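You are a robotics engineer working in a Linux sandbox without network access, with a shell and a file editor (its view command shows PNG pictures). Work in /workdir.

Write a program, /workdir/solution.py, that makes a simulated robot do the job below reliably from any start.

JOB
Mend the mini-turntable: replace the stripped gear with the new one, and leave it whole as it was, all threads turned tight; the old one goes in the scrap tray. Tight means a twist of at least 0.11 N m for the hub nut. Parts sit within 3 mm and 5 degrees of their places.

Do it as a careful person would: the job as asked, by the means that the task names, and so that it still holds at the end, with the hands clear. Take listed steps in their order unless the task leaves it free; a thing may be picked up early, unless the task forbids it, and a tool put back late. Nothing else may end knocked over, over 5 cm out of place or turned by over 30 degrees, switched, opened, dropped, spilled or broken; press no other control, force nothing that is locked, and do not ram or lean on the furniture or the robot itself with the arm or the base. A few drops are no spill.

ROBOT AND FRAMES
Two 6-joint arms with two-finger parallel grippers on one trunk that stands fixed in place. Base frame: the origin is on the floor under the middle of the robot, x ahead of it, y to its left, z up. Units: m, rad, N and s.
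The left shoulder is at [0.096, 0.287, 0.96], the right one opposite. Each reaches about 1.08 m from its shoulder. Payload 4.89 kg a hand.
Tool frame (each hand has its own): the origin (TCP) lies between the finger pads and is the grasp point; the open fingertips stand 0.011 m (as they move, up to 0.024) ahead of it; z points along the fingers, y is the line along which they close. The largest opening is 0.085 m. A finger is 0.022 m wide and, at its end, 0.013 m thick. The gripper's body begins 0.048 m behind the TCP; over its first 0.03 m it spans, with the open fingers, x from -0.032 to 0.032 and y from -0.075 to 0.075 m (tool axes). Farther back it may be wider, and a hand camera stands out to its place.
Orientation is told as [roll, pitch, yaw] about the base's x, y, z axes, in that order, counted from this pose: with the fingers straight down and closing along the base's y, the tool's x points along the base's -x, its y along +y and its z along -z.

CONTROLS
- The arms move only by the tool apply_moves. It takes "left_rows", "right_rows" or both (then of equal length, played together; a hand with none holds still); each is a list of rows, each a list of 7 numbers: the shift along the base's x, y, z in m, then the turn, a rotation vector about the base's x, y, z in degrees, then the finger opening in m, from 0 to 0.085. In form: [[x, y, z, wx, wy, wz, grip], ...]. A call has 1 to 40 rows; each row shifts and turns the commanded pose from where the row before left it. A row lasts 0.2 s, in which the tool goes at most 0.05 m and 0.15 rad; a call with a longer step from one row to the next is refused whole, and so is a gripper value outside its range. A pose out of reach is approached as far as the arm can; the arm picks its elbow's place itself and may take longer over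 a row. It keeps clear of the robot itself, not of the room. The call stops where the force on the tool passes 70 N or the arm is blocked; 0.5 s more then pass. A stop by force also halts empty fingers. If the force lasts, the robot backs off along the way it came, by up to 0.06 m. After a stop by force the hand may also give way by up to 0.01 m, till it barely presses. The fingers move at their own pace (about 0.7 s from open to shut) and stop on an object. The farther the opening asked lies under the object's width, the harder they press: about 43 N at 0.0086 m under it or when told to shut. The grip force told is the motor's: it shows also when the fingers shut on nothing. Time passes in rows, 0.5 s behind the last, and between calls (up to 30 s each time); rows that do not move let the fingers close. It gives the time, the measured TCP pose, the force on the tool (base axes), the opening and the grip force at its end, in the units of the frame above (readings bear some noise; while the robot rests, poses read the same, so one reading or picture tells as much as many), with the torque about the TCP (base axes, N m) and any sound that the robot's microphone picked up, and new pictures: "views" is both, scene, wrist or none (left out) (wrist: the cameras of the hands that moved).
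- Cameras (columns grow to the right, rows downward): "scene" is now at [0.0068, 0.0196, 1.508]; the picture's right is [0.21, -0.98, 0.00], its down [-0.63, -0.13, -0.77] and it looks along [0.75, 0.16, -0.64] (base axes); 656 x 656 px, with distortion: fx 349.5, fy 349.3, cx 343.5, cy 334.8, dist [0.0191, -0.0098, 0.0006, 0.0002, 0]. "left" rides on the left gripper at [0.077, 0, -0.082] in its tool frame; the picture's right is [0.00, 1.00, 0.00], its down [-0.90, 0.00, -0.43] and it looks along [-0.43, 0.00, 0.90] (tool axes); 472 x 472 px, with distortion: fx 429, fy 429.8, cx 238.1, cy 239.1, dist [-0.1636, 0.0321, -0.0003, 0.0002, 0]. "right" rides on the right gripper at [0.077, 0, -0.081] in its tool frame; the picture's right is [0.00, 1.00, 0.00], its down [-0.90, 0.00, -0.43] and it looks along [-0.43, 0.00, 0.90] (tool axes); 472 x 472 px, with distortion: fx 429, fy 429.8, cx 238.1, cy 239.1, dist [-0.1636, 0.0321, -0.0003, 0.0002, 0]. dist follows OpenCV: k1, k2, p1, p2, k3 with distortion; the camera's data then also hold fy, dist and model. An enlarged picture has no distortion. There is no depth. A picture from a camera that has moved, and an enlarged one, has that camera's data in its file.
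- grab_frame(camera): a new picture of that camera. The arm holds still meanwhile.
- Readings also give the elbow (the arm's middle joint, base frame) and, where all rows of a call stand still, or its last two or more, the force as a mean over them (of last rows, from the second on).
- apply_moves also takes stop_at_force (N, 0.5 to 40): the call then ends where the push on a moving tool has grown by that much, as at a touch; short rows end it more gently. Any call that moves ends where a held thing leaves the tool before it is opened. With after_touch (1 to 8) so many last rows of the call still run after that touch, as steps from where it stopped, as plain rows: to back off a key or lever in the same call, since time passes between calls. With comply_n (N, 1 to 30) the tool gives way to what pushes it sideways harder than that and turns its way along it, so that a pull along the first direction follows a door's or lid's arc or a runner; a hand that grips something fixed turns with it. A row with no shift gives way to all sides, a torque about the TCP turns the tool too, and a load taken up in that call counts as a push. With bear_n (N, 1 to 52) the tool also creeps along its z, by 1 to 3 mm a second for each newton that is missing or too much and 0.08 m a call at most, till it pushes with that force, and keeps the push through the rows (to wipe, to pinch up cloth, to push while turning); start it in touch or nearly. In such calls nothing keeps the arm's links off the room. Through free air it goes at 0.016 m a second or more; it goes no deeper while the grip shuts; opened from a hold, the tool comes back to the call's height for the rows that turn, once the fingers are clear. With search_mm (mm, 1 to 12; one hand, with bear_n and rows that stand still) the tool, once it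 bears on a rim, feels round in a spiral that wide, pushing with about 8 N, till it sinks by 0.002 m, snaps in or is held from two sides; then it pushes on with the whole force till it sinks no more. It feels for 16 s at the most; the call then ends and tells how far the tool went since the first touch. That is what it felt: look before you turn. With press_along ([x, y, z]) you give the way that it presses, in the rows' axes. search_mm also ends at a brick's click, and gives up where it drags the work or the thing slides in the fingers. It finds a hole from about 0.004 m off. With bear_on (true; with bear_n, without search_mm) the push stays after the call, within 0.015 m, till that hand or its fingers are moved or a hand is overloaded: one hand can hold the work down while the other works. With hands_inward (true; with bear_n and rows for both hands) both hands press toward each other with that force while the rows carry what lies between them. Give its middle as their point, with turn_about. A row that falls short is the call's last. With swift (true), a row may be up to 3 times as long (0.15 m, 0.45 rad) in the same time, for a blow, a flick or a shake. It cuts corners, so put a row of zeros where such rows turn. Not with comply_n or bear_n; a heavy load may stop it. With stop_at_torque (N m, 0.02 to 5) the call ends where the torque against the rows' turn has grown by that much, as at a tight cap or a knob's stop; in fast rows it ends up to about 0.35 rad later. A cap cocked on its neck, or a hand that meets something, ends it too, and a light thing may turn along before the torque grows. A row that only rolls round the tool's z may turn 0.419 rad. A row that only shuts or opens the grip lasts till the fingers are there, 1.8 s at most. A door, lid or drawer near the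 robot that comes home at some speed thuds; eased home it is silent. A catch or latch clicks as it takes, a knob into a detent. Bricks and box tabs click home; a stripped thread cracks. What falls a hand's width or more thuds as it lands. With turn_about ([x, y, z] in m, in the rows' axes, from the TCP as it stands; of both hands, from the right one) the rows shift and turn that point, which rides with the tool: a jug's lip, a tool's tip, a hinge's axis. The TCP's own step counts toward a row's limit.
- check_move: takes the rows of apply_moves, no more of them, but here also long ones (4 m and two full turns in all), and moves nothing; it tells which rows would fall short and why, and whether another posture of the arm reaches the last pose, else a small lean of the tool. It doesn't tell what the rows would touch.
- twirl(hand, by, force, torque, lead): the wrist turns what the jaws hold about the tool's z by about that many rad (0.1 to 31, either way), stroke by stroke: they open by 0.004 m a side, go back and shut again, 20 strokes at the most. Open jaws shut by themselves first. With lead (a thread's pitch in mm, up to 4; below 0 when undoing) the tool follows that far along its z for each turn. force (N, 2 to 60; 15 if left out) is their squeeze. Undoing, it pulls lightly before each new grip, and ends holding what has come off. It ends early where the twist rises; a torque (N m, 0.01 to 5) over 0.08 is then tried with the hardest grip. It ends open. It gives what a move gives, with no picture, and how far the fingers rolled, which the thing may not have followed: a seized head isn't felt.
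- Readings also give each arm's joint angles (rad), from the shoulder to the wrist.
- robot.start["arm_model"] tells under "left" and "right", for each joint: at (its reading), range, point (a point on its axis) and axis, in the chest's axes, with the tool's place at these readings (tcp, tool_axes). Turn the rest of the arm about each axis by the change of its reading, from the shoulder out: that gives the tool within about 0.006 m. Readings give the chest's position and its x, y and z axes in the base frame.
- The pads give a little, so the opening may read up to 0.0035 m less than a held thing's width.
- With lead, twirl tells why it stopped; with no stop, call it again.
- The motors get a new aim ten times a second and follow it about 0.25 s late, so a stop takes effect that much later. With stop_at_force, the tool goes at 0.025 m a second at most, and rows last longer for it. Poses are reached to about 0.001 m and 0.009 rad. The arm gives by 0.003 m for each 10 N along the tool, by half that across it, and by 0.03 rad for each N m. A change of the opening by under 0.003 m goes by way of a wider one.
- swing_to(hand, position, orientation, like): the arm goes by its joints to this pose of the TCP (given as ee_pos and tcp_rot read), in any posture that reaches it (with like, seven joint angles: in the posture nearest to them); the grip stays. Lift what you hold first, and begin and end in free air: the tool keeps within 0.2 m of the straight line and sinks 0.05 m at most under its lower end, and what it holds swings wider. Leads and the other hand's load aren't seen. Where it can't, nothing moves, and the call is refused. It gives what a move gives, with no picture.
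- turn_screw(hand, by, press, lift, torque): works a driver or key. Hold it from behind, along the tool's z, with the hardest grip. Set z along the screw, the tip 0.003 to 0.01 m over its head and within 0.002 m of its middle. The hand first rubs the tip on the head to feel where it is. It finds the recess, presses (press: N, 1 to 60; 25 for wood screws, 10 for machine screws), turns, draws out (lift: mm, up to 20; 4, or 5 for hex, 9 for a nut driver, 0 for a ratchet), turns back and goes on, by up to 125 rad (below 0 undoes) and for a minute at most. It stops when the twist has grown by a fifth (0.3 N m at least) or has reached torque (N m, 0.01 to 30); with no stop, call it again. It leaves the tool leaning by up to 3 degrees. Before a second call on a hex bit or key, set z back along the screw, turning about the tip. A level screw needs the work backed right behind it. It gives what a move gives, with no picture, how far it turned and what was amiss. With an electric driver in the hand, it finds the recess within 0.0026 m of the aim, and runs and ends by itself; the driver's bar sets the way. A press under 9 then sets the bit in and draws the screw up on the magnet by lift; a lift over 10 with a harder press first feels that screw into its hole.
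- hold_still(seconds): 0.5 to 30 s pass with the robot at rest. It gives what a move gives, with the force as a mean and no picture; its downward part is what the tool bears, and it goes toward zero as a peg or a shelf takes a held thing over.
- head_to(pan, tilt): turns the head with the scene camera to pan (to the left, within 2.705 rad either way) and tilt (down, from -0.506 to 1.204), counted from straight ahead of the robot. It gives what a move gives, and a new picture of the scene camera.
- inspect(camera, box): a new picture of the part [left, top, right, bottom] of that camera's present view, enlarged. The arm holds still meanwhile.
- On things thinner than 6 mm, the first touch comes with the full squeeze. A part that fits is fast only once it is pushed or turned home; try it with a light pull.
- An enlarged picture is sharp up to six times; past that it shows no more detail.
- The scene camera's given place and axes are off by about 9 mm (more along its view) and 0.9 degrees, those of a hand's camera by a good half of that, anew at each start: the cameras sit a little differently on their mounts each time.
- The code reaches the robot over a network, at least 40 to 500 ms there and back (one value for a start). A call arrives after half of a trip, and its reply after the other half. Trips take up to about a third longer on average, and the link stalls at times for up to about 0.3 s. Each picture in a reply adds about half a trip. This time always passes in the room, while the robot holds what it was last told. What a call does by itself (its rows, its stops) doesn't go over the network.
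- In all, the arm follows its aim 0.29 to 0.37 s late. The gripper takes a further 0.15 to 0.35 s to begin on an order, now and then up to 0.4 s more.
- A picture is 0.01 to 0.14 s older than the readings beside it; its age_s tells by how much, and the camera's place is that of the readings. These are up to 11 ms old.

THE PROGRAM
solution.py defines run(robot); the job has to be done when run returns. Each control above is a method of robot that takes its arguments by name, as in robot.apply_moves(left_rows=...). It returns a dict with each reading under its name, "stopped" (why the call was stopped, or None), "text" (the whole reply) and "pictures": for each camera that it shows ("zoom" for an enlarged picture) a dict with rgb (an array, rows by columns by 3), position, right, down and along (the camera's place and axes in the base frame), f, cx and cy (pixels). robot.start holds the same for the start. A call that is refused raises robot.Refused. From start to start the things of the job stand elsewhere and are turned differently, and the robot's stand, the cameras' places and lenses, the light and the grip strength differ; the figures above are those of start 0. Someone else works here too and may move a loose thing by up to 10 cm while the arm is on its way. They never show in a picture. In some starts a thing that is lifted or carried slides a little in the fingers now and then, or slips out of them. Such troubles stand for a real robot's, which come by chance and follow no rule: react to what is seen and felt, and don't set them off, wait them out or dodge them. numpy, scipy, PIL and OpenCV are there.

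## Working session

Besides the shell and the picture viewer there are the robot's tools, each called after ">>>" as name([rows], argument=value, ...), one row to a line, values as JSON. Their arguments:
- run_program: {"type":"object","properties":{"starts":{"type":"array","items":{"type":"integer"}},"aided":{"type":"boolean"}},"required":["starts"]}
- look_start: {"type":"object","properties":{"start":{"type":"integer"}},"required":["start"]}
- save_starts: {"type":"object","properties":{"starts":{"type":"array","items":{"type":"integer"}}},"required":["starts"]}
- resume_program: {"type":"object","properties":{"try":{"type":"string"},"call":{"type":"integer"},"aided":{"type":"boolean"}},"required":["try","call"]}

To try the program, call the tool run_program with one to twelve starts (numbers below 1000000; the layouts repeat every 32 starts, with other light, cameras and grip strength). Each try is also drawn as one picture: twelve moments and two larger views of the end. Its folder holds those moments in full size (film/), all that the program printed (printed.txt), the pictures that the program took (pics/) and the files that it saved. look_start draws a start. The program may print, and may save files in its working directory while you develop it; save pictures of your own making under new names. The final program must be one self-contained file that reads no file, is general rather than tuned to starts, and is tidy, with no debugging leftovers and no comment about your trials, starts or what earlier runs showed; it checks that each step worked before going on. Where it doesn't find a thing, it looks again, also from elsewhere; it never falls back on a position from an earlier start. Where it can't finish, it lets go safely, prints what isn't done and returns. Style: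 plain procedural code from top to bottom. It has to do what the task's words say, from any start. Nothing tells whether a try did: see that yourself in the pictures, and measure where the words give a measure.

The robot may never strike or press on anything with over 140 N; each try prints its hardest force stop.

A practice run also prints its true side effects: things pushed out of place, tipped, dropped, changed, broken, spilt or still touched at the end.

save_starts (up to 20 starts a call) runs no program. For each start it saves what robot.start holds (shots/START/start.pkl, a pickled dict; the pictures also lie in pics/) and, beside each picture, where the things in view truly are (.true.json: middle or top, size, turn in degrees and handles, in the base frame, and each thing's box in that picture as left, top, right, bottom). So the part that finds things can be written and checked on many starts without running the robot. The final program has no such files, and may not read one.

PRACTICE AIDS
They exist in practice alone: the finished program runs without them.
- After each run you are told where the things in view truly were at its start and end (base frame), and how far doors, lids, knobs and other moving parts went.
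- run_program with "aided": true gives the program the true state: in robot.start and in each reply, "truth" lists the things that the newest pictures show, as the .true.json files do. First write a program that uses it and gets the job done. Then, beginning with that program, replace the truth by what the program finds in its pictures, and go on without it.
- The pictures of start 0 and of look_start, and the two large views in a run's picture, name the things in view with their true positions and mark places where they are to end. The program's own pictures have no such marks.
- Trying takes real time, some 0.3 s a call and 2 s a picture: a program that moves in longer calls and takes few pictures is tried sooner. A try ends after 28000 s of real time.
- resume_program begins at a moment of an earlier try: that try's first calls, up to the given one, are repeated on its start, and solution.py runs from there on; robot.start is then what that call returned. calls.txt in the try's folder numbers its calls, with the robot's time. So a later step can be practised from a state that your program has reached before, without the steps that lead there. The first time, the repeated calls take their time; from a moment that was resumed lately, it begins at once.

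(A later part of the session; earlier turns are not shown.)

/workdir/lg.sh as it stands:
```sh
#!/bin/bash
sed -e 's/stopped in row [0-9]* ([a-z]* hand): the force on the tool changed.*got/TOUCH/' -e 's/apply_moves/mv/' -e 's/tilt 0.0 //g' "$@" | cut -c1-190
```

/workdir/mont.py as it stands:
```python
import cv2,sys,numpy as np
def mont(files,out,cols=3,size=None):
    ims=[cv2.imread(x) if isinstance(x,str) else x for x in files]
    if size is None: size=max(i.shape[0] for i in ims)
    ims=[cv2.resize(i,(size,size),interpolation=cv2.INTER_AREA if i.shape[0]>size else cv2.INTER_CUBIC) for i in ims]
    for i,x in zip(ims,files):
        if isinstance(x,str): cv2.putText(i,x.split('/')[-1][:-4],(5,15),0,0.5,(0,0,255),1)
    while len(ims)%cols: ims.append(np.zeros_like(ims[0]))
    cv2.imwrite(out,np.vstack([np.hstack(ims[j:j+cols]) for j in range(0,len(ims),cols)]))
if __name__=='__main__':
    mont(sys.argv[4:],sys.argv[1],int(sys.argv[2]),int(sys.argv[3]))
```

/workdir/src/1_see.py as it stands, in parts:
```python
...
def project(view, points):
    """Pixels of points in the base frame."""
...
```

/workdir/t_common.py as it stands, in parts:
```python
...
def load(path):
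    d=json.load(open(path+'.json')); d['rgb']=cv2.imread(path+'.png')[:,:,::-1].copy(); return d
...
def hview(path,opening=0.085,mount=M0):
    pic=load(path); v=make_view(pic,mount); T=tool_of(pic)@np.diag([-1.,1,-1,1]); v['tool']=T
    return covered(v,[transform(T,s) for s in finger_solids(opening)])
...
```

>>> run_program(starts=[9,19])

```text
start 9: the program ran to its end; ended at 97 s after 76 calls; force stops 0; side effects: none; picture: runs/019_start9/film.png
truly, at the start (base frame, m): gear middle [0.83, -0.18, 0.781], turned -49.0 degrees; mini-turntable platter middle [0.796, 0.053, 0.826], turned -45.0 degrees; hub nut middle [0.796, 0.053, 0.844], turned -45.0 degrees; scrap tray top [0.99, -0.142, 0.769], turned -45.0 degrees; mini-turntable base middle [0.796, 0.053, 0.807], turned -45.0 degrees; repair board middle [0.781, 0.039, 0.756], turned -45.0 degrees
truly, at the end (base frame, m): gear middle [0.83, -0.18, 0.781], turned -49.0 degrees; mini-turntable platter middle [0.796, 0.053, 0.826], turned -45.0 degrees; hub nut middle [0.796, 0.053, 0.844], turned -45.0 degrees; scrap tray top [0.99, -0.142, 0.769], turned -45.0 degrees; mini-turntable base middle [0.796, 0.053, 0.807], turned -45.0 degrees; repair board middle [0.781, 0.039, 0.756], turned -45.0 degrees; scrap tray middle [0.99, -0.142, 0.776], turned -45.0 degrees; turntable leaflet middle [1.079, 0.208, 0.873], turned -40.0 degrees

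start 19: the program ran to its end; ended at 116 s after 75 calls; force stops 0; side effects: none; picture: runs/019_start19/film.png
truly, at the start (base frame, m): gear middle [0.846, -0.103, 0.781], turned -135.0 degrees; mini-turntable platter middle [0.866, 0.053, 0.826], turned -45.0 degrees; hub nut middle [0.866, 0.053, 0.844], turned -45.0 degrees; scrap tray top [1.061, -0.142, 0.769], turned -45.0 degrees; yellow painting t-shirt middle [0.735, 0.547, 0.784]; mini-turntable base middle [0.866, 0.053, 0.807], turned -45.0 degrees; repair board middle [0.852, 0.039, 0.756], turned -45.0 degrees
truly, at the end (base frame, m): gear middle [0.846, -0.103, 0.781], turned -135.0 degrees; mini-turntable platter middle [0.866, 0.053, 0.826], turned -45.0 degrees; hub nut middle [0.866, 0.053, 0.844], turned -45.0 degrees; scrap tray top [1.061, -0.142, 0.769], turned -45.0 degrees; mini-turntable base middle [0.866, 0.053, 0.807], turned -45.0 degrees; repair board middle [0.852, 0.039, 0.756], turned -45.0 degrees; scrap tray middle [1.061, -0.142, 0.776], turned -45.0 degrees; turntable leaflet middle [1.176, 0.153, 0.873], turned -41.0 degrees
```

```bash
cd /workdir && cat runs/019_start9/probe.txt; head -24 runs/019_start19/probe.txt
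```

```text
lens [[-2.000e-04  9.029e-01  4.298e-01 -7.680e-02]
 [ 1.000e+00  9.000e-04 -1.300e-03 -1.300e-03]
 [-1.600e-03  4.298e-01 -9.029e-01  8.190e-02]
 [ 0.000e+00  0.000e+00  0.000e+00  1.000e+00]]
cam-hand 0 [-0.1  0.1  0.3 -0.1 -0.1  0.2] creep [0. 0. 0. 0. 0. 0.]
cam-hand 1.3 [-1.3 -1.2  0.1 -0.4  1.5  0.2] creep [0. 0. 0. 0. 0. 0.]
cam-hand 2.4 [-0.8 -2.4  0.4 -2.6  2.3  0.3] creep [-0.1 -0.1  0.1  0.   0.   0. ]
cam-hand -1.3 [ 1.4 -0.8  0.1 -1.2 -0.1  1.7] creep [ 0.   0.   0.  -0.3  0.9  1.8]
cam-hand -0.26 [ 0.5 -0.   0.1 -0.2  0.1  0.3] creep [ 0.   0.  -0.1  0.   0.   0. ]
down
  cmd [ 0.  0. -4.] err [-0.1 -0.8  0.4  0.5  1.9  0. ] [0.305, 0.84, 0.0, 0.794, 1.632, 1.573, 0.038]
  cmd [ 0.  0. -8.] err [-0.2 -0.6  0.2  0.5  1.9  0. ] [0.305, 0.841, 0.0, 0.803, 1.641, 1.573, 0.038]
  cmd [  0.   0. -12.] err [ 0.9 -0.7  0.8  0.5  1.9  0. ] [0.305, 0.845, 0.0, 0.806, 1.648, 1.573, 0.038]
  cmd [  0.   0. -16.] err [1.  0.3 0.7 0.  0.  0. ] [0.304, 0.845, 0.0, 0.817, 1.658, 1.573, 0.037]
  cmd [  0.   0. -20.] err [1.1 0.  0.8 0.5 1.9 0. ] [0.305, 0.845, 0.0, 0.826, 1.669, 1.573, 0.037]
  cmd [  0.   0. -24.] err [ 0.9  0.  -0.1  0.   0.   0. ] [0.305, 0.846, 0.0, 0.834, 1.677, 1.573, 0.037]
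  cmd [  0.   0. -28.] err [ 1.  -0.1  1.1  0.   0.   0. ] [0.305, 0.848, 0.0, 0.84, 1.684, 1.573, 0.037]
  cmd [  0.   0. -32.] err [0.2 0.1 1.2 0.  0.  0. ] [0.305, 0.846, 0.0, 0.852, 1.696, 1.573, 0.037]
  cmd [  0.   0. -36.] err [-0.1  0.1  0.9  0.   0.   0. ] [0.305, 0.848, 0.0, 0.86, 1.705, 1.573, 0.037]
  cmd [  0.   0. -40.] err [1.  0.1 0.9 0.  0.  0. ] [0.304, 0.853, 0.0, 0.862, 1.712, 1.573, 0.037]
  cmd [  0.   0. -44.] err [ 0.7 -1.1  0.9  0.   0.   0. ] [0.305, 0.855, 0.0, 0.866, 1.719, 1.573, 0.038]
  cmd [  0.   0. -48.] err [-0.2  0.4  1.   0.5  1.9  0. ] [0.305, 0.853, 0.0, 0.88, 1.731, 1.573, 0.037]
up
  cmd [0. 0. 4.] err [ 0.2 -0.4  0.  -0.5 -1.9 -0. ] [0.305, 0.852, 0.0, 0.874, 1.724, 1.573, 0.037]
  cmd [0. 0. 8.] err [ 0.1 -0.3  0.3 -0.5 -1.9 -0. ] [0.305, 0.85, 0.0, 0.867, 1.716, 1.573, 0.037]
  cmd [ 0.  0. 12.] err [ 0.2 -0.2 -0.2 -0.5 -1.9 -0. ] [0.305, 0.848, 0.0, 0.86, 1.707, 1.573, 0.037]
  cmd [ 0.  0. 16.] err [ 0.8 -0.5 -1.  -0.5 -1.9 -0. ] [0.305, 0.848, 0.0, 0.85, 1.696, 1.573, 0.037]
  cmd [ 0.  0. 20.] err [ 0.8 -0.3 -0.6 -0.5 -1.9 -0. ] [0.305, 0.846, 0.0, 0.843, 1.688, 1.573, 0.037]
  cmd [ 0.  0. 24.] err [ 0.9 -0.2 -1.4 -0.5 -1.9 -0. ] [0.305, 0.846, 0.0, 0.836, 1.681, 1.573, 0.037]
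x
  cmd [0.5 0.  0. ] err [ 0.6 -0.1 -0.1  0.   0.   0. ] [0.304, 0.85, 0.0, 0.831, 1.677, 1.573, 0.037]
  cmd [1. 0. 0.] err [-0.1 -0.3  0.8  0.   0.   0. ] [0.304, 0.848, 0.0, 0.829, 1.676, 1.573, 0.037]
  cmd [1.5 0.  0. ] err [-0.6 -0.3  0.7  0.   0.   0. ] [0.304, 0.848, 0.0, 0.829, 1.676, 1.573, 0.037]
  cmd [2. 0. 0.] err [-1.1 -0.3  0.8  0.   0.   0. ] [0.304, 0.848, 0.0, 0.829, 1.676, 1.573, 0.037]
  cmd [2.5 0.  0. ] err [-0.9  0.   0.9  0.5  1.9  0. ] [0.304, 0.852, 0.0, 0.826, 1.674, 1.573, 0.037]
  cmd [3. 0. 0.] err [-0.3 -0.4  0.9  0.5  1.9  0. ] [0.304, 0.853, 0.0, 0.82, 1.67, 1.573, 0.037]
  cmd [3.5 0.  0. ] err [-0.8 -0.4  0.9  0.   0.   0. ] [0.304, 0.853, 0.0, 0.82, 1.672, 1.573, 0.037]
  cmd [4. 0. 0.] err [-0.3 -0.4  1.   0.   0.   0. ] [0.304, 0.859, 0.0, 0.813, 1.669, 1.573, 0.037]
  cmd [3.5 0.  0. ] err [ 0.2 -0.4  1.   0.   0.   0. ] [0.304, 0.857, 0.0, 0.813, 1.669, 1.573, 0.037]
  cmd [3. 0. 0.] err [-0.2 -0.3  1.1  0.   0.   0. ] [0.304, 0.855, 0.0, 0.819, 1.67, 1.573, 0.037]
  cmd [2.5 0.  0. ] err [-0.5 -0.3  1.1  0.   0.   0. ] [0.304, 0.852, 0.0, 0.824, 1.674, 1.573, 0.037]
  cmd [2. 0. 0.] err [-0.9 -1.   0.9  0.   0.   0. ] [0.305, 0.852, 0.0, 0.826, 1.674, 1.573, 0.038]
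  cmd [1.5 0.  0. ] err [-1.  -0.8  0.8  0.   0.   0. ] [0.305, 0.848, 0.0, 0.831, 1.677, 1.573, 0.038]
  cmd [1. 0. 0.] err [-0.5 -0.8  0.8  0.   0.   0. ] [0.305, 0.848, 0.0, 0.831, 1.676, 1.573, 0.038]
  cmd [0.5 0.  0. ] err [-0.8  0.3  0.9  0.   0.   0. ] [0.304, 0.845, 0.0, 0.838, 1.679, 1.573, 0.037]
  cmd [0. 0. 0.] err [-0.3  0.3  0.9  0.   0.   0. ] [0.304, 0.845, 0.0, 0.838, 1.679, 1.573, 0.037]
y
  cmd [0.  0.5 0. ] err [ 0.6 -0.7 -0.2  0.5  1.9  0. ] [0.304, 0.846, 0.0, 0.833, 1.677, 1.573, 0.037]
  cmd [0. 1. 0.] err [ 0.6 -1.3  0.   0.   0.   0. ] [0.304, 0.846, 0.0, 0.834, 1.677, 1.573, 0.037]
  cmd [0.  1.5 0. ] err [-0.2 -0.7  0.1  0.   0.   0. ] [0.304, 0.843, 0.0, 0.84, 1.681, 1.573, 0.037]
  cmd [0. 2. 0.] err [ 0.  -0.5 -0.1  0.   0.   0. ] [0.302, 0.843, 0.0, 0.841, 1.681, 1.573, 0.035]
  cmd [0.  2.5 0. ] err [-0.1 -1.3 -0.3  0.   0.   0. ] [0.304, 0.843, 0.0, 0.841, 1.681, 1.573, 0.035]
  cmd [0. 3. 0.] err [-0.1 -1.8 -0.3  0.   0.   0. ] [0.304, 0.843, 0.0, 0.841, 1.681, 1.573, 0.035]
  cmd [0.  3.5 0. ] err [ 0.8 -1.2  0.7  0.   0.   0. ] [0.302, 0.845, 0.0, 0.836, 1.677, 1.573, 0.033]
  cmd [0. 4. 0.] err [-0.1 -0.7 -0.3  0.   0.   0. ] [0.3, 0.84, 0.0, 0.846, 1.684, 1.573, 0.033]
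  cmd [0.  3.5 0. ] err [-0.1 -0.2 -0.4  0.   0.   0. ] [0.3, 0.84, 0.0, 0.846, 1.684, 1.573, 0.033]
  cmd [0. 3. 0.] err [-1.1 -0.7 -0.3  0.   0.   0. ] [0.302, 0.838, 0.0, 0.848, 1.686, 1.573, 0.035]
  cmd [0.  2.5 0. ] err [-0.1 -0.3 -0.4  0.5  1.9  0. ] [0.302, 0.841, 0.0, 0.843, 1.682, 1.573, 0.035]
  cmd [0. 2. 0.] err [-0.2 -0.5 -0.1  0.   0.   0. ] [0.304, 0.843, 0.0, 0.841, 1.681, 1.573, 0.035]
  cmd [0.  1.5 0. ] err [-0.3 -1.2 -0.3  0.   0.   0. ] [0.304, 0.845, 0.0, 0.84, 1.681, 1.573, 0.037]
  cmd [0. 1. 0.] err [-0.1 -1.3 -0.4  0.   0.   0. ] [0.305, 0.845, 0.0, 0.838, 1.681, 1.573, 0.037]
  cmd [0.  0.5 0. ] err [ 0.5 -1.  -0.3  0.5  1.9  0. ] [0.305, 0.848, 0.0, 0.833, 1.677, 1.573, 0.037]
  cmd [0. 0. 0.] err [ 0.6 -1.7 -0.1  0.   0.   0. ] [0.305, 0.848, 0.0, 0.831, 1.676, 1.573, 0.038]
still
  cmd [0. 0. 0.] err [ 0.   0.  -0.1  0.   0.   0. ] [0.305, 0.848, 0.0, 0.831, 1.677, 1.573, 0.038]
  cmd [0. 0. 0.] err [ 0.   0.  -0.1  0.   0.   0. ] [0.305, 0.848, 0.0, 0.831, 1.677, 1.573, 0.038]
  cmd [0. 0. 0.] err [ 0.   0.  -0.1  0.   0.   0. ] [0.305, 0.848, 0.0, 0.831, 1.677, 1.573, 0.038]
feel
  cmd [  0.   0. -20.] err [-1.5  1.1  0.2  0.   0.   0. ] [0.305, 0.85, 0.0, 0.878, 1.726, 1.573, 0.038]
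  cmd [0. 0. 0.] err [ 0.3  0.3 -0.1  0.   0.   0. ] [0.305, 0.85, 0.0, 0.829, 1.676, 1.573, 0.038]
  cmd [  0.   0. -20.] err [-0.8  0.5 -0.3  0.5  1.9  0. ] [0.305, 0.853, 0.0, 0.873, 1.724, 1.573, 0.038]
  cmd [0. 0. 0.] err [-1.4  0.1 -0.9  0.   0.   0. ] [0.307, 0.845, 0.0, 0.84, 1.681, 1.573, 0.038]
lens [[ 6.000e-04  9.026e-01  4.306e-01 -7.570e-02]
 [ 1.000e+00 -8.000e-04  4.000e-04  6.000e-04]
 [ 8.000e-04  4.306e-01 -9.026e-01  8.180e-02]
 [ 0.000e+00  0.000e+00  0.000e+00  1.000e+00]]
cam-hand 0 [-0.3 -0.1  0.2 -0.3 -0.2  0.5] creep [0.1 0.  0.1 0.  0.  0. ]
cam-hand 1.3 [ 1.6 -0.9  0.   0.7 -0.5  0.3] creep [0. 0. 0. 0. 0. 0.]
cam-hand 2.4 [ 2.8 -0.2  0.3  0.8  0.1  0.5] creep [ 0.  -0.1 -0.1  0.   0.   0. ]
cam-hand -1.3 [ 0.2  1.7 -0.1  0.3  0.6  2. ] creep [ 0.  -0.1  0.  -0.   0.   2. ]
cam-hand -0.26 [ 0.2  0.5 -0.1 -0.8 -0.2 -0.9] creep [ 0.1 -0.1 -0.1  0.  -0.  -1. ]
down
  cmd [ 0.  0. -4.] err [ 0.9  0.2 -0.4  0.   0.   0. ] [0.304, 0.841, 0.0, 0.794, 1.635, 1.573, 0.042]
  cmd [ 0.  0. -8.] err [ 0.9  0.1 -0.5  0.   0.   0. ] [0.304, 0.843, 0.0, 0.803, 1.646, 1.573, 0.042]
  cmd [  0.   0. -12.] err [0.7 0.2 0.2 0.  0.  0. ] [0.304, 0.843, 0.0, 0.812, 1.655, 1.573, 0.042]
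  cmd [  0.   0. -16.] err [ 0.6 -1.1 -0.4  0.   0.   0. ] [0.305, 0.846, 0.0, 0.819, 1.663, 1.573, 0.044]
  cmd [  0.   0. -20.] err [-0.3 -1.  -0.4 -0.5 -1.9  0. ] [0.305, 0.845, 0.0, 0.833, 1.677, 1.573, 0.044]
  cmd [  0.   0. -24.] err [ 0.9 -0.8  0.2  0.   0.   0. ] [0.305, 0.848, 0.0, 0.833, 1.681, 1.573, 0.044]
  cmd [  0.   0. -28.] err [-0.2 -0.8 -0.   0.   0.   0. ] [0.305, 0.846, 0.0, 0.845, 1.693, 1.573, 0.044]
  cmd [  0.   0. -32.] err [ 0.2  0.1 -0.2  0.   0.   0. ] [0.305, 0.848, 0.0, 0.855, 1.703, 1.573, 0.044]
  cmd [  0.   0. -36.] err [-0.1 -1.   1.   0.   0.   0. ] [0.305, 0.85, 0.0, 0.859, 1.709, 1.573, 0.044]
  cmd [  0.   0. -40.] err [ 0.  -0.9  0.5  0.   0.   0. ] [0.305, 0.852, 0.0, 0.866, 1.719, 1.573, 0.044]
  cmd [  0.   0. -44.] err [-0.2 -0.6  0.5  0.   0.   0. ] [0.305, 0.853, 0.0, 0.873, 1.726, 1.573, 0.044]
  cmd [  0.   0. -48.] err [1.1 0.1 1.2 0.  0.  0. ] [0.304, 0.857, 0.0, 0.876, 1.733, 1.573, 0.042]
up
  cmd [0. 0. 4.] err [-0.2  0.2 -0.9  0.   0.   0. ] [0.304, 0.855, 0.0, 0.871, 1.728, 1.573, 0.042]
```

```bash
cd /workdir && for s in 19 1 4; do echo == $s; ./lg.sh runs/018_start$s/printed.txt | grep -v "hold was" | awk '/CARRY new gear/{p=1} p' | grep -E "mv|CARRY|again|axis|release|Not" | cut -c1-120; done
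```

```text
== 19
[166 541s] CARRY new gear spindle
[182 580s]     mv (773.0 -38.2 803.2) yaw 44.8 tilt 11.3 w 20.1  TOUCH 
[182 580s]   release (774.3 -37.5 765.3) yaw -45.2 tilt 0.2 [-1.0, 0.3, 1.7]
[202 612s]   axis (867.4 54.2 765.5) yaw -45.1 q[0.93]  TRUE [0.866, 0.053] foot 0.765 yaw -45.0 tilt 0
[206 621s]     mv (868.6 52.2 873.3) yaw -15.4 tilt 0.3 w 19.8  TOUCH 
[208 624s]     mv (868.1 53.0 873.4) yaw -14.9 tilt 0.2 w 19.8  TOUCH 
[210 632s]     mv (868.2 52.9 827.5) yaw -15.4 tilt 0.4 w 19.8  TOUCH 
[210 632s]   release (867.6 54.2 790.5) yaw -45.4 tilt 0.4 [0.3, 0.0, 0.0]
[214 636s] CARRY bridge spindle
[225 658s]   axis (867.3 54.2 765.5) yaw -45.1 q[0.86]  TRUE [0.866, 0.053] foot 0.765 yaw -45.0 tilt 0
[229 669s]     mv (865.6 52.2 843.4) yaw -45.2 tilt 0.4 w 54.2  TOUCH 
[231 674s]     mv (866.7 51.6 832.4) yaw -45.0 w 54.2  TOUCH 
[233 676s]     mv (866.5 51.5 833.0) yaw -44.0 tilt 0.5 w 54.2  TOUCH 
[235 679s]     mv (866.9 52.6 831.1) yaw -45.7 tilt 0.1 w 54.2  TOUCH 
[237 683s]     mv (867.1 52.5 832.7) yaw -43.6 tilt 0.2 w 54.2  TOUCH 
[239 686s]     mv (867.3 52.3 832.8) yaw -46.8 tilt 0.3 w 54.2  TOUCH 
[241 689s]     mv (867.3 52.5 832.2) yaw -45.5 tilt 0.3 w 54.2  TOUCH 
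[243 692s]     mv (868.1 52.6 832.5) yaw -44.9 tilt 0.2 w 54.2  TOUCH 
[245 696s]     mv (866.9 52.3 823.0) yaw -44.9 tilt 0.3 w 54.2  TOUCH 
[245 696s]   release (867.5 53.6 801.8) yaw -44.9 tilt 0.3 [0.3, 0.6, 0.2]
[251 703s] CARRY ring spindle
[263 726s]   axis (867.5 54.1 765.5) yaw -45.1 q[0.92]  TRUE [0.866, 0.053] foot 0.765 yaw -45.0 tilt 0
[266 736s]     mv (865.0 53.9 843.9) yaw -15.2 tilt 0.4 w 53.6  TOUCH 
[268 741s]     mv (867.7 53.7 828.9) yaw -15.2 tilt 0.1 w 53.2  TOUCH 
[268 741s]   release (868.1 54.7 807.5) yaw -45.2 tilt 0.1 [0.0, -0.5, 0.7]
[272 746s] CARRY platter spindle
[284 768s]   axis (867.5 54.1 765.5) yaw -45.1 q[]  TRUE [0.866, 0.053] foot 0.765 yaw -45.0 tilt 0
[288 779s]     mv (867.5 52.9 853.2) yaw -18.2 tilt 0.4 w 40.7  TOUCH 
[290 782s]     mv (867.3 52.5 853.0) yaw -14.9 tilt 0.4 w 40.7  TOUCH 
[292 785s]     mv (867.6 52.3 853.2) yaw -20.6 tilt 0.3 w 40.7  TOUCH 
[294 788s]     mv (867.3 52.8 852.9) yaw -12.4 tilt 0.4 w 40.7  TOUCH 
[296 791s]     mv (867.5 52.8 853.1) yaw -23.4 tilt 0.3 w 40.7  TOUCH 
[298 795s]     mv (867.6 53.4 853.1) yaw -9.5 tilt 0.3 w 40.7  TOUCH 
[300 798s]     mv (867.5 52.7 852.9) yaw -26.7 tilt 0.2 w 40.7  TOUCH 
[302 801s]     mv (867.8 52.7 853.0) yaw -5.6 tilt 0.3 w 40.7  TOUCH 
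[304 805s]     mv (867.2 52.8 853.1) yaw -30.3 tilt 0.4 w 40.7  TOUCH 
[306 809s]     mv (868.1 52.7 853.3) yaw -3.0 tilt 0.1 w 40.7  TOUCH 
[308 812s]     mv (867.2 52.7 853.1) yaw -32.7 tilt 0.3 w 40.7  TOUCH 
[310 816s]     mv (867.2 53.2 853.2) yaw 0.1 tilt 0.2 w 40.7  TOUCH 
[312 820s]     mv (867.1 52.1 853.0) yaw -35.9 tilt 0.1 w 40.7  TOUCH 
[314 824s]     mv (867.1 53.1 853.1) yaw 2.9 tilt 0.2 w 40.7  TOUCH 
[316 828s]     mv (867.8 52.5 853.1) yaw -38.8 tilt 0.5 w 40.7  TOUCH 
[318 832s]     mv (867.6 53.0 852.9) yaw 5.8 tilt 0.3 w 40.7  TOUCH 
[320 836s]     mv (867.2 52.6 853.1) yaw -41.6 tilt 0.3 w 40.7  TOUCH 
[322 841s]     mv (867.9 53.2 853.0) yaw 8.9 tilt 0.1 w 40.7  TOUCH 
[324 845s]     mv (867.3 52.3 853.1) yaw -44.8 tilt 0.2 w 40.7  TOUCH 
[326 850s]     mv (867.3 53.7 853.2) yaw 12.0 tilt 0.4 w 40.7  TOUCH 
[328 854s]     mv (867.1 52.4 852.9) yaw -47.6 tilt 0.2 w 40.7  TOUCH 
[330 858s]     mv (867.2 52.5 853.0) yaw -18.4 tilt 0.2 w 40.7  TOUCH 
[332 861s]     mv (868.5 52.7 846.1) yaw -17.8 tilt 0.4 w 40.7  TOUCH 
[332 861s]   release (868.3 54.0 815.7) yaw -47.8 tilt 0.4 [-4.7, -0.2, -0.1]
[336 867s] CARRY nut spindle
[347 886s]   axis (867.8 53.7 765.5) yaw -45.1 q[0.91]  TRUE [0.866, 0.053] foot 0.765 yaw -45.0 tilt 0
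[351 894s]     mv (868.2 52.7 870.3) yaw -15.3 tilt 0.1 w 24.2  TOUCH 
[351 894s]   release (868.0 53.9 843.9) yaw -45.3 tilt 0.1 [1.6, -0.2, 0.6]
== 1
[145 484s] CARRY new gear spindle
[160 518s]     mv (704.5 31.3 804.5) yaw -15.3 tilt 11.3 w 19.9  TOUCH 
[160 518s]   release (703.8 32.1 765.7) yaw -45.3 tilt 0.3 [-0.3, -0.3, 0.4]
[175 542s]   axis (794.9 125.4 765.8) yaw -45.2 q[0.92]  TRUE [0.796, 0.124] foot 0.765 yaw -45.0 tilt 0
[177 549s]     mv (794.2 124.6 859.7) yaw -15.3 tilt 0.3 w 19.9  TOUCH 
[179 555s]     mv (795.1 124.2 829.8) yaw -15.3 tilt 0.3 w 19.9  TOUCH 
[181 558s]     mv (795.4 124.3 826.1) yaw -12.3 tilt 0.3 w 19.9  TOUCH 
[181 558s]   release (795.3 125.1 790.8) yaw -42.3 tilt 0.3 [-1.5, -0.1, 0.3]
[185 563s] CARRY bridge spindle
[197 586s]   axis (795.0 125.3 765.8) yaw -45.2 q[0.86]  TRUE [0.796, 0.124] foot 0.765 yaw -45.0 tilt 0
[200 598s]   release (795.3 124.8 801.9) yaw -45.1 tilt 0.1 [0.2, 0.4, -0.1]
[204 602s] CARRY ring spindle
[215 623s]   axis (794.9 125.2 765.8) yaw -45.2 q[0.93]  TRUE [0.796, 0.124] foot 0.765 yaw -45.0 tilt 0
[219 635s]   release (796.3 124.5 807.7) yaw -44.9 tilt 0.2 [-0.6, 0.5, 0.9]
[223 640s] CARRY platter spindle
[235 662s]   axis (794.9 125.2 765.8) yaw -45.2 q[]  TRUE [0.796, 0.124] foot 0.765 yaw -45.0 tilt 0
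[237 669s]     mv (792.8 124.9 858.5) yaw -12.4 tilt 0.4 w 40.5  TOUCH 
[239 673s]     mv (793.1 124.4 852.8) yaw -12.4 tilt 0.3 w 40.5  TOUCH 
[241 676s]     mv (793.4 124.7 852.1) yaw -9.5 tilt 0.2 w 40.5  TOUCH 
[243 679s]     mv (793.1 124.4 852.7) yaw -15.4 tilt 0.2 w 40.5  TOUCH 
[245 682s]     mv (793.1 124.4 852.9) yaw -6.8 tilt 0.2 w 40.5  TOUCH 
[247 685s]     mv (793.5 124.7 853.0) yaw -18.3 tilt 0.2 w 40.5  TOUCH 
[249 688s]     mv (793.4 124.2 853.0) yaw -3.5 tilt 0.2 w 40.5  TOUCH 
[251 691s]     mv (792.8 124.9 852.7) yaw -21.5 tilt 0.3 w 40.5  TOUCH 
[253 694s]     mv (793.1 124.5 853.0) yaw -0.8 tilt 0.2 w 40.5  TOUCH 
[255 698s]     mv (793.4 124.9 853.0) yaw -24.0 tilt 0.2 w 40.5  TOUCH 
[257 702s]     mv (793.4 123.9 853.0) yaw 2.4 tilt 0.1 w 40.5  TOUCH 
[259 705s]     mv (793.3 125.1 852.9) yaw -27.5 tilt 0.1 w 40.5  TOUCH 
[261 709s]     mv (793.2 123.7 852.8) yaw 5.4 tilt 0.2 w 40.5  TOUCH 
[263 713s]     mv (793.4 124.6 853.0) yaw -30.2 tilt 0.1 w 40.5  TOUCH 
[265 717s]     mv (793.2 124.3 852.8) yaw 8.2 tilt 0.1 w 40.5  TOUCH 
[267 721s]     mv (793.7 125.7 853.0) yaw -33.2 tilt 0.2 w 40.5  TOUCH 
[269 724s]     mv (793.7 123.5 852.8) yaw 11.1 tilt 0.2 w 40.5  TOUCH 
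[271 728s]     mv (793.4 125.9 853.0) yaw -36.1 tilt 0.2 w 40.5  TOUCH 
[273 733s]     mv (793.0 123.8 853.0) yaw 14.2 tilt 0.1 w 40.5  TOUCH 
[275 737s]     mv (793.1 125.8 852.9) yaw -39.1 tilt 0.2 w 40.5  TOUCH 
[277 741s]     mv (793.4 122.9 852.9) yaw 17.2 tilt 0.3 w 40.5  TOUCH 
[279 746s]     mv (793.6 125.3 853.0) yaw -42.3 tilt 0.3 w 40.5  TOUCH 
[281 749s]     mv (793.3 124.9 852.8) yaw -12.9 tilt 0.2 w 40.5  TOUCH 
[283 753s]     mv (793.5 124.6 845.9) yaw -12.4 w 40.5  TOUCH 
[283 753s]   release (795.6 124.8 815.7) yaw -42.4 [-0.7, 0.9, 0.6]
[287 758s] CARRY nut spindle
[297 775s]   axis (795.5 125.2 765.8) yaw -45.2 q[0.89]  TRUE [0.796, 0.124] foot 0.765 yaw -45.0 tilt 0
[301 784s]     mv (794.5 124.3 870.5) yaw -15.6 tilt 0.4 w 24.1  TOUCH 
[301 784s]   release (795.5 125.4 844.2) yaw -45.6 tilt 0.4 [0.1, -0.3, 0.1]
== 4
[154 441s] CARRY new gear spindle
[164 458s]   axis (601.4 -426.1 764.4) yaw -90.1 q[0.93]  TRUE [0.6, -0.425] foot 0.765 yaw -90.0 tilt 0
[168 465s]     mv (600.3 -425.8 870.5) yaw -0.3 w 19.9  TOUCH 
[170 467s]     mv (600.5 -427.0 871.7) yaw 0.2 w 19.9  TOUCH 
[172 474s]   release (601.7 -426.2 789.1) yaw -89.8 [-0.7, 0.4, 1.4]
[176 478s] CARRY bridge spindle
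[185 495s]   axis (601.6 -426.2 764.4) yaw -90.1 q[0.9]  TRUE [0.6, -0.425] foot 0.765 yaw -90.0 tilt 0
[187 503s]     mv (600.6 -426.1 831.0) yaw 89.9 tilt 0.3 w 54.1  TOUCH 
[189 507s]     mv (600.4 -426.6 822.3) yaw 90.7 tilt 0.3 w 54.1  TOUCH 
[189 507s]   release (601.6 -426.1 800.6) yaw -89.3 tilt 0.3 [0.0, 0.0, 0.2]
[193 510s] CARRY ring spindle
[203 529s]   axis (601.7 -426.1 764.4) yaw -90.1 q[0.96]  TRUE [0.6, -0.425] foot 0.765 yaw -90.0 tilt 0
[205 537s]   release (601.8 -426.0 806.2) yaw -120.1 tilt 0.2 [-0.5, -0.2, 2.7]
[209 541s] CARRY platter spindle
[219 557s]   axis (601.7 -426.1 764.4) yaw -90.1 q[]  TRUE [0.6, -0.425] foot 0.765 yaw -90.0 tilt 0
[223 567s]     mv (601.2 -424.6 844.7) yaw 31.4 w 40.9  TOUCH 
[223 567s]   release (601.9 -425.7 814.3) yaw -88.6 [0.2, 0.0, 0.8]
[227 571s] CARRY nut spindle
nut: the fingers did not get hold of it; trying again
[248 602s]   axis (601.7 -426.1 764.4) yaw -90.1 q[0.81]  TRUE [0.6, -0.425] foot 0.765 yaw -90.0 tilt 0
[252 609s]     mv (600.1 -425.2 868.1) yaw 30.3 tilt 0.3 w 23.6  TOUCH 
[252 609s]   release (600.9 -426.5 842.6) yaw -89.7 tilt 0.3 [0.6, -0.2, -1.6]
```

```bash
cd /workdir && for s in 19 1 4; do echo == $s; ./lg.sh runs/018_start$s/printed.txt | grep -E "again|False|calibrated|search|twirl|heard" | cut -c1-170; done
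```

```text
== 19
[18 44s] calibrated left (867.5 53.6 765.5) yaw -46.9 [ 4.4 -5.6 -4.1  7.1  3.3  4.5] q[0.89, 0.91, 0.91, 0.86, 0.92]  TRUE [0.866, 0.053] foot 0.837 yaw -45.0 tilt 0
[24 55s] search new gear (846.9 -102.1 765.5) yaw -74.8 q[0.0, 0.91, 0.38, 0.43, 0.44]  TRUE [0.846, -0.103] foot 0.765 yaw -135.0 tilt 0
[24 55s] search tray (1060.9 -140.0 765.5) yaw -44.9 q[]  TRUE [1.061, -0.142] foot 0.765 yaw -45.0 tilt 0
[31 141s]     twirl (866.3 53.4 866.6) yaw 57.1 tilt 0.5 w 35.7 -13.998 None 
[34 214s]     twirl (865.9 52.3 868.2) yaw 58.4 tilt 0.1 w 35.5 -13.998 None 
[36 269s]     twirl (866.9 53.4 874.5) yaw 135.4 tilt 0.6 w 23.8 -12.217 it has come off its thread and is still held 
[41 280s]   hold False (0.9 1.3 -25.8) yaw 0.0 q[0.89, 0.88] => (738.7 112.6 880.9) yaw -44.8 tilt 0.1  TRUE [0.738, 0.112] foot 0.88 yaw -79.0 tilt 1
[97 387s]   hold False (1.6 1.4 -21.2) yaw -0.0 q[0.86, 0.53] => (726.8 286.3 885.8) yaw -45.4 tilt 0.2  TRUE [0.725, 0.286] foot 0.884 yaw -46.0 tilt 1
[146 499s] calibrated right (775.9 -39.5 764.6) yaw -45.6 [ 2.5  3.1 -6.  -1.8  1.9  6.9] q[0.0, 0.58, 0.0, 0.0, 0.0]  TRUE [0.735, 0.113] foot 0.765 yaw -80.0 tilt 0
[363 964s]     twirl (866.3 53.7 866.0) yaw -106.9 tilt 0.3 w 35.5 13.998 None 
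[365 1021s]     twirl (866.6 53.4 864.4) yaw -106.7 tilt 0.6 w 35.8 13.998 None 
[368 1075s]     twirl (866.6 53.2 864.1) yaw 16.9 tilt 0.9 w 35.8 9.582 the twist at the wrist rose to the torque asked for 
== 1
[19 43s] calibrated left (794.9 124.7 765.8) yaw -43.5 [-1.  -0.3 -8.2  0.3  1.8  5.9] q[0.92, 0.92, 0.92, 0.87, 0.91]  TRUE [0.796, 0.124] foot 0.837 yaw -45.0 tilt 0
[25 53s] search new gear (872.7 -83.2 765.8) yaw -35.5 q[0.0, 0.9, 0.56, 0.64, 0.41]  TRUE [0.874, -0.085] foot 0.765 yaw 144.0 tilt 0
[25 53s] search tray (988.5 -69.2 765.8) yaw -45.2 q[]  TRUE [0.99, -0.071] foot 0.765 yaw -45.0 tilt 0
[34 131s]     twirl (795.6 124.0 866.5) yaw 138.5 tilt 0.8 w 35.8 -12.235 None 
[36 206s]     twirl (795.5 124.3 869.1) yaw 60.2 tilt 0.8 w 36.7 -13.998 None 
[40 265s]     twirl (795.7 124.3 874.9) yaw 138.0 tilt 1.0 w 23.3 -12.217 it has come off its thread and is still held 
[80 343s]   hold False (1.4 1.5 -22.1) yaw -30.0 q[0.81, 0.87] => (730.2 264.7 884.5) yaw -44.9 tilt 0.2  TRUE [0.731, 0.263] foot 0.883 yaw -45.0 tilt 0
[138 471s]   hold False (21.2 -0.2 -30.9) yaw 90.0 tilt 43.0 q[0.5, 0.65] => (942.3 -21.4 867.8) yaw -134.9 tilt 0.1  TRUE [0.942, -0.022] foot 0.866 yaw -135.0 tilt 2
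[157 511s]   hold False (-8.4 0.8 -37.9) yaw -30.0 tilt 11.5 q[0.66, 0.68] => (683.9 37.6 866.8) yaw -45.4 tilt 0.2  TRUE [0.684, 0.036] foot 0.866 yaw 135.0 tilt 1
[312 853s]     twirl (795.2 123.9 868.4) yaw -103.7 tilt 0.7 w 36.9 13.998 None 
[315 913s]     twirl (795.5 124.3 866.9) yaw -104.2 tilt 0.5 w 35.5 13.998 None 
[319 970s]     twirl (796.0 124.0 864.2) yaw 18.4 tilt 0.9 w 35.4 9.529 the twist at the wrist rose to the torque asked for 
== 4
[17 35s] calibrated right (601.3 -425.9 764.4) yaw -89.3 [ 3.4  2.7 -0.1 -1.5  3.8  1.1] q[0.93, 0.92, 0.93, 0.91, 0.93]  TRUE [0.6, -0.425] foot 0.837 yaw -90.0 tilt 0
[22 42s] search new gear (480.3 -527.6 764.4) yaw -69.7 q[0.0, 0.88, 0.52, 0.37, 0.47]  TRUE [0.479, -0.527] foot 0.765 yaw 170.0 tilt 0
[22 42s] search tray (596.6 -585.7 764.4) yaw -170.2 q[]  TRUE [0.595, -0.585] foot 0.765 yaw 10.0 tilt 0
[28 113s]     twirl (600.2 -425.0 864.2) yaw 139.8 tilt 0.4 w 36.2 -11.886 None 
[31 188s]     twirl (600.2 -425.4 867.8) yaw 81.1 tilt 0.7 w 37.1 -13.998 None 
[34 244s]     twirl (599.5 -425.4 873.6) yaw 139.0 tilt 0.6 w 24.0 -11.868 it has come off its thread and is still held 
old gear: it is not where it was expected; trying again
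[105 366s] search old gear (600.9 -426.1 789.4) yaw -90.4 q[0.0, 0.0, 0.11, 0.0, 0.36]  TRUE [0.599, -0.425] foot 0.79 yaw -90.0 tilt 0
old gear: it is not where it was expected; trying again
[113 378s] search old gear (601.1 -426.4 789.4) yaw -90.2 q[0.0, 0.0, 0.0, 0.0, 0.39]  TRUE [0.599, -0.425] foot 0.79 yaw -90.0 tilt 0
old gear: it is not where it was expected; trying again
[121 390s] search old gear (601.0 -426.3 789.4) yaw -90.1 q[0.11, 0.0, 0.0, 0.0, 0.36]  TRUE [0.599, -0.425] foot 0.79 yaw -90.0 tilt 0
old gear: it is not where it was expected; trying again
[130 402s] search old gear (600.8 -426.2 789.4) yaw -90.7 q[0.0, 0.0, 0.0, 0.0, 0.38]  TRUE [0.599, -0.425] foot 0.79 yaw -90.0 tilt 0
old gear: it is not where it was expected; trying again
[138 414s] search old gear (600.8 -426.4 789.4) yaw -90.5 q[0.0, 0.0, 0.0, 0.0, 0.37]  TRUE [0.599, -0.425] foot 0.79 yaw -90.0 tilt 0
nut: the fingers did not get hold of it; trying again
[239 588s]   confirm nut False (516.1 -248.4 764.4) yaw -90.0 q[0.0, 0.91]  TRUE [0.515, -0.247] foot 0.765 yaw 46.0 tilt 0
[263 676s]     twirl (600.0 -425.2 867.1) yaw -82.4 tilt 0.1 w 35.9 13.998 None 
[265 734s]     twirl (599.9 -425.2 864.3) yaw -82.8 tilt 0.5 w 35.5 13.998 None 
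[268 789s]     twirl (600.3 -424.9 863.2) yaw -25.5 tilt 0.3 w 35.8 9.669 the twist at the wrist rose to the torque asked for 
```

```bash
cd /workdir && ls runs/018_start4/pics | grep png | sed -n 22,36p | tr '\n' ' '; cat > t_v.py <<'EOF'
from t_common import *
import re
ims=[]
for run,lo in (('018_start4',0),('018_start19',0),('018_start9',0)):
    for f in sorted(glob.glob(f'runs/{run}/pics/*.true.json')):
        T={t['name']:t for t in json.load(open(f))['things']}
        if 'stripped gear' in T and 'gear bridge' not in T or ('stripped gear' in T and T['stripped gear']['foot_top_z'][0]>0.785 and T.get('gear bridge',{}).get('foot_top_z',[0])[0]<0.77):
            if 'scene' in f: continue
            p=f[:-10]; v=hview(p,0.04,np.eye(4)); c=project(v,np.array(T['stripped gear']['centre']))
            if abs(c[0]-236)>60 or np.linalg.norm(v['tool'][:2,3]-T['stripped gear']['centre'][:2])>0.004 or v['tool'][2,3]<0.9: continue
            im=cv2.imread(p+'.png'); x,y=int(c[0]),int(c[1])
            ims.append(cv2.resize(im[max(0,y-90):y+90,x-90:x+90],(540,540),interpolation=cv2.INTER_CUBIC)); print(p); break
cv2.imwrite('v/a.png',np.hstack(ims))
EOF
python3 t_v.py; cat $(ls runs/018_start9/pics/*.true.json | tail -1) | head -c 1500
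```

```text
094_right.png 096_right.png 105_right.png 112_right.png 115_right.png 121_right.png 123_right.png 130_right.png 132_right.png 138_right.png 141_right.png 148_right.png 150_right.png 156_right.png 158_right.png Traceback (most recent call last):
  File "/workdir/t_v.py", line 13, in <module>
    cv2.imwrite('v/a.png',np.hstack(ims))
                          ~~~~~~~~~^^^^^
    return _nx.concatenate(arrs, 1, dtype=dtype, casting=casting)
           ~~~~~~~~~~~~~~~^^^^^^^^^^^^^^^^^^^^^^^^^^^^^^^^^^^^^^^
ValueError: need at least one array to concatenate
ls: cannot access 'runs/018_start9/pics/*.true.json': No such file or directory
```

```bash
cd /workdir && python3 mont.py v/a.png 3 472 runs/018_start4/pics/115_right.png runs/018_start4/pics/141_right.png runs/018_start9/pics/391_left.png; ls runs/018_start9/pics | tail -8
```

```text
391_left.json
391_left.png
418_left.json
418_left.png
421_left.json
421_left.png
436_left.json
436_left.png
```

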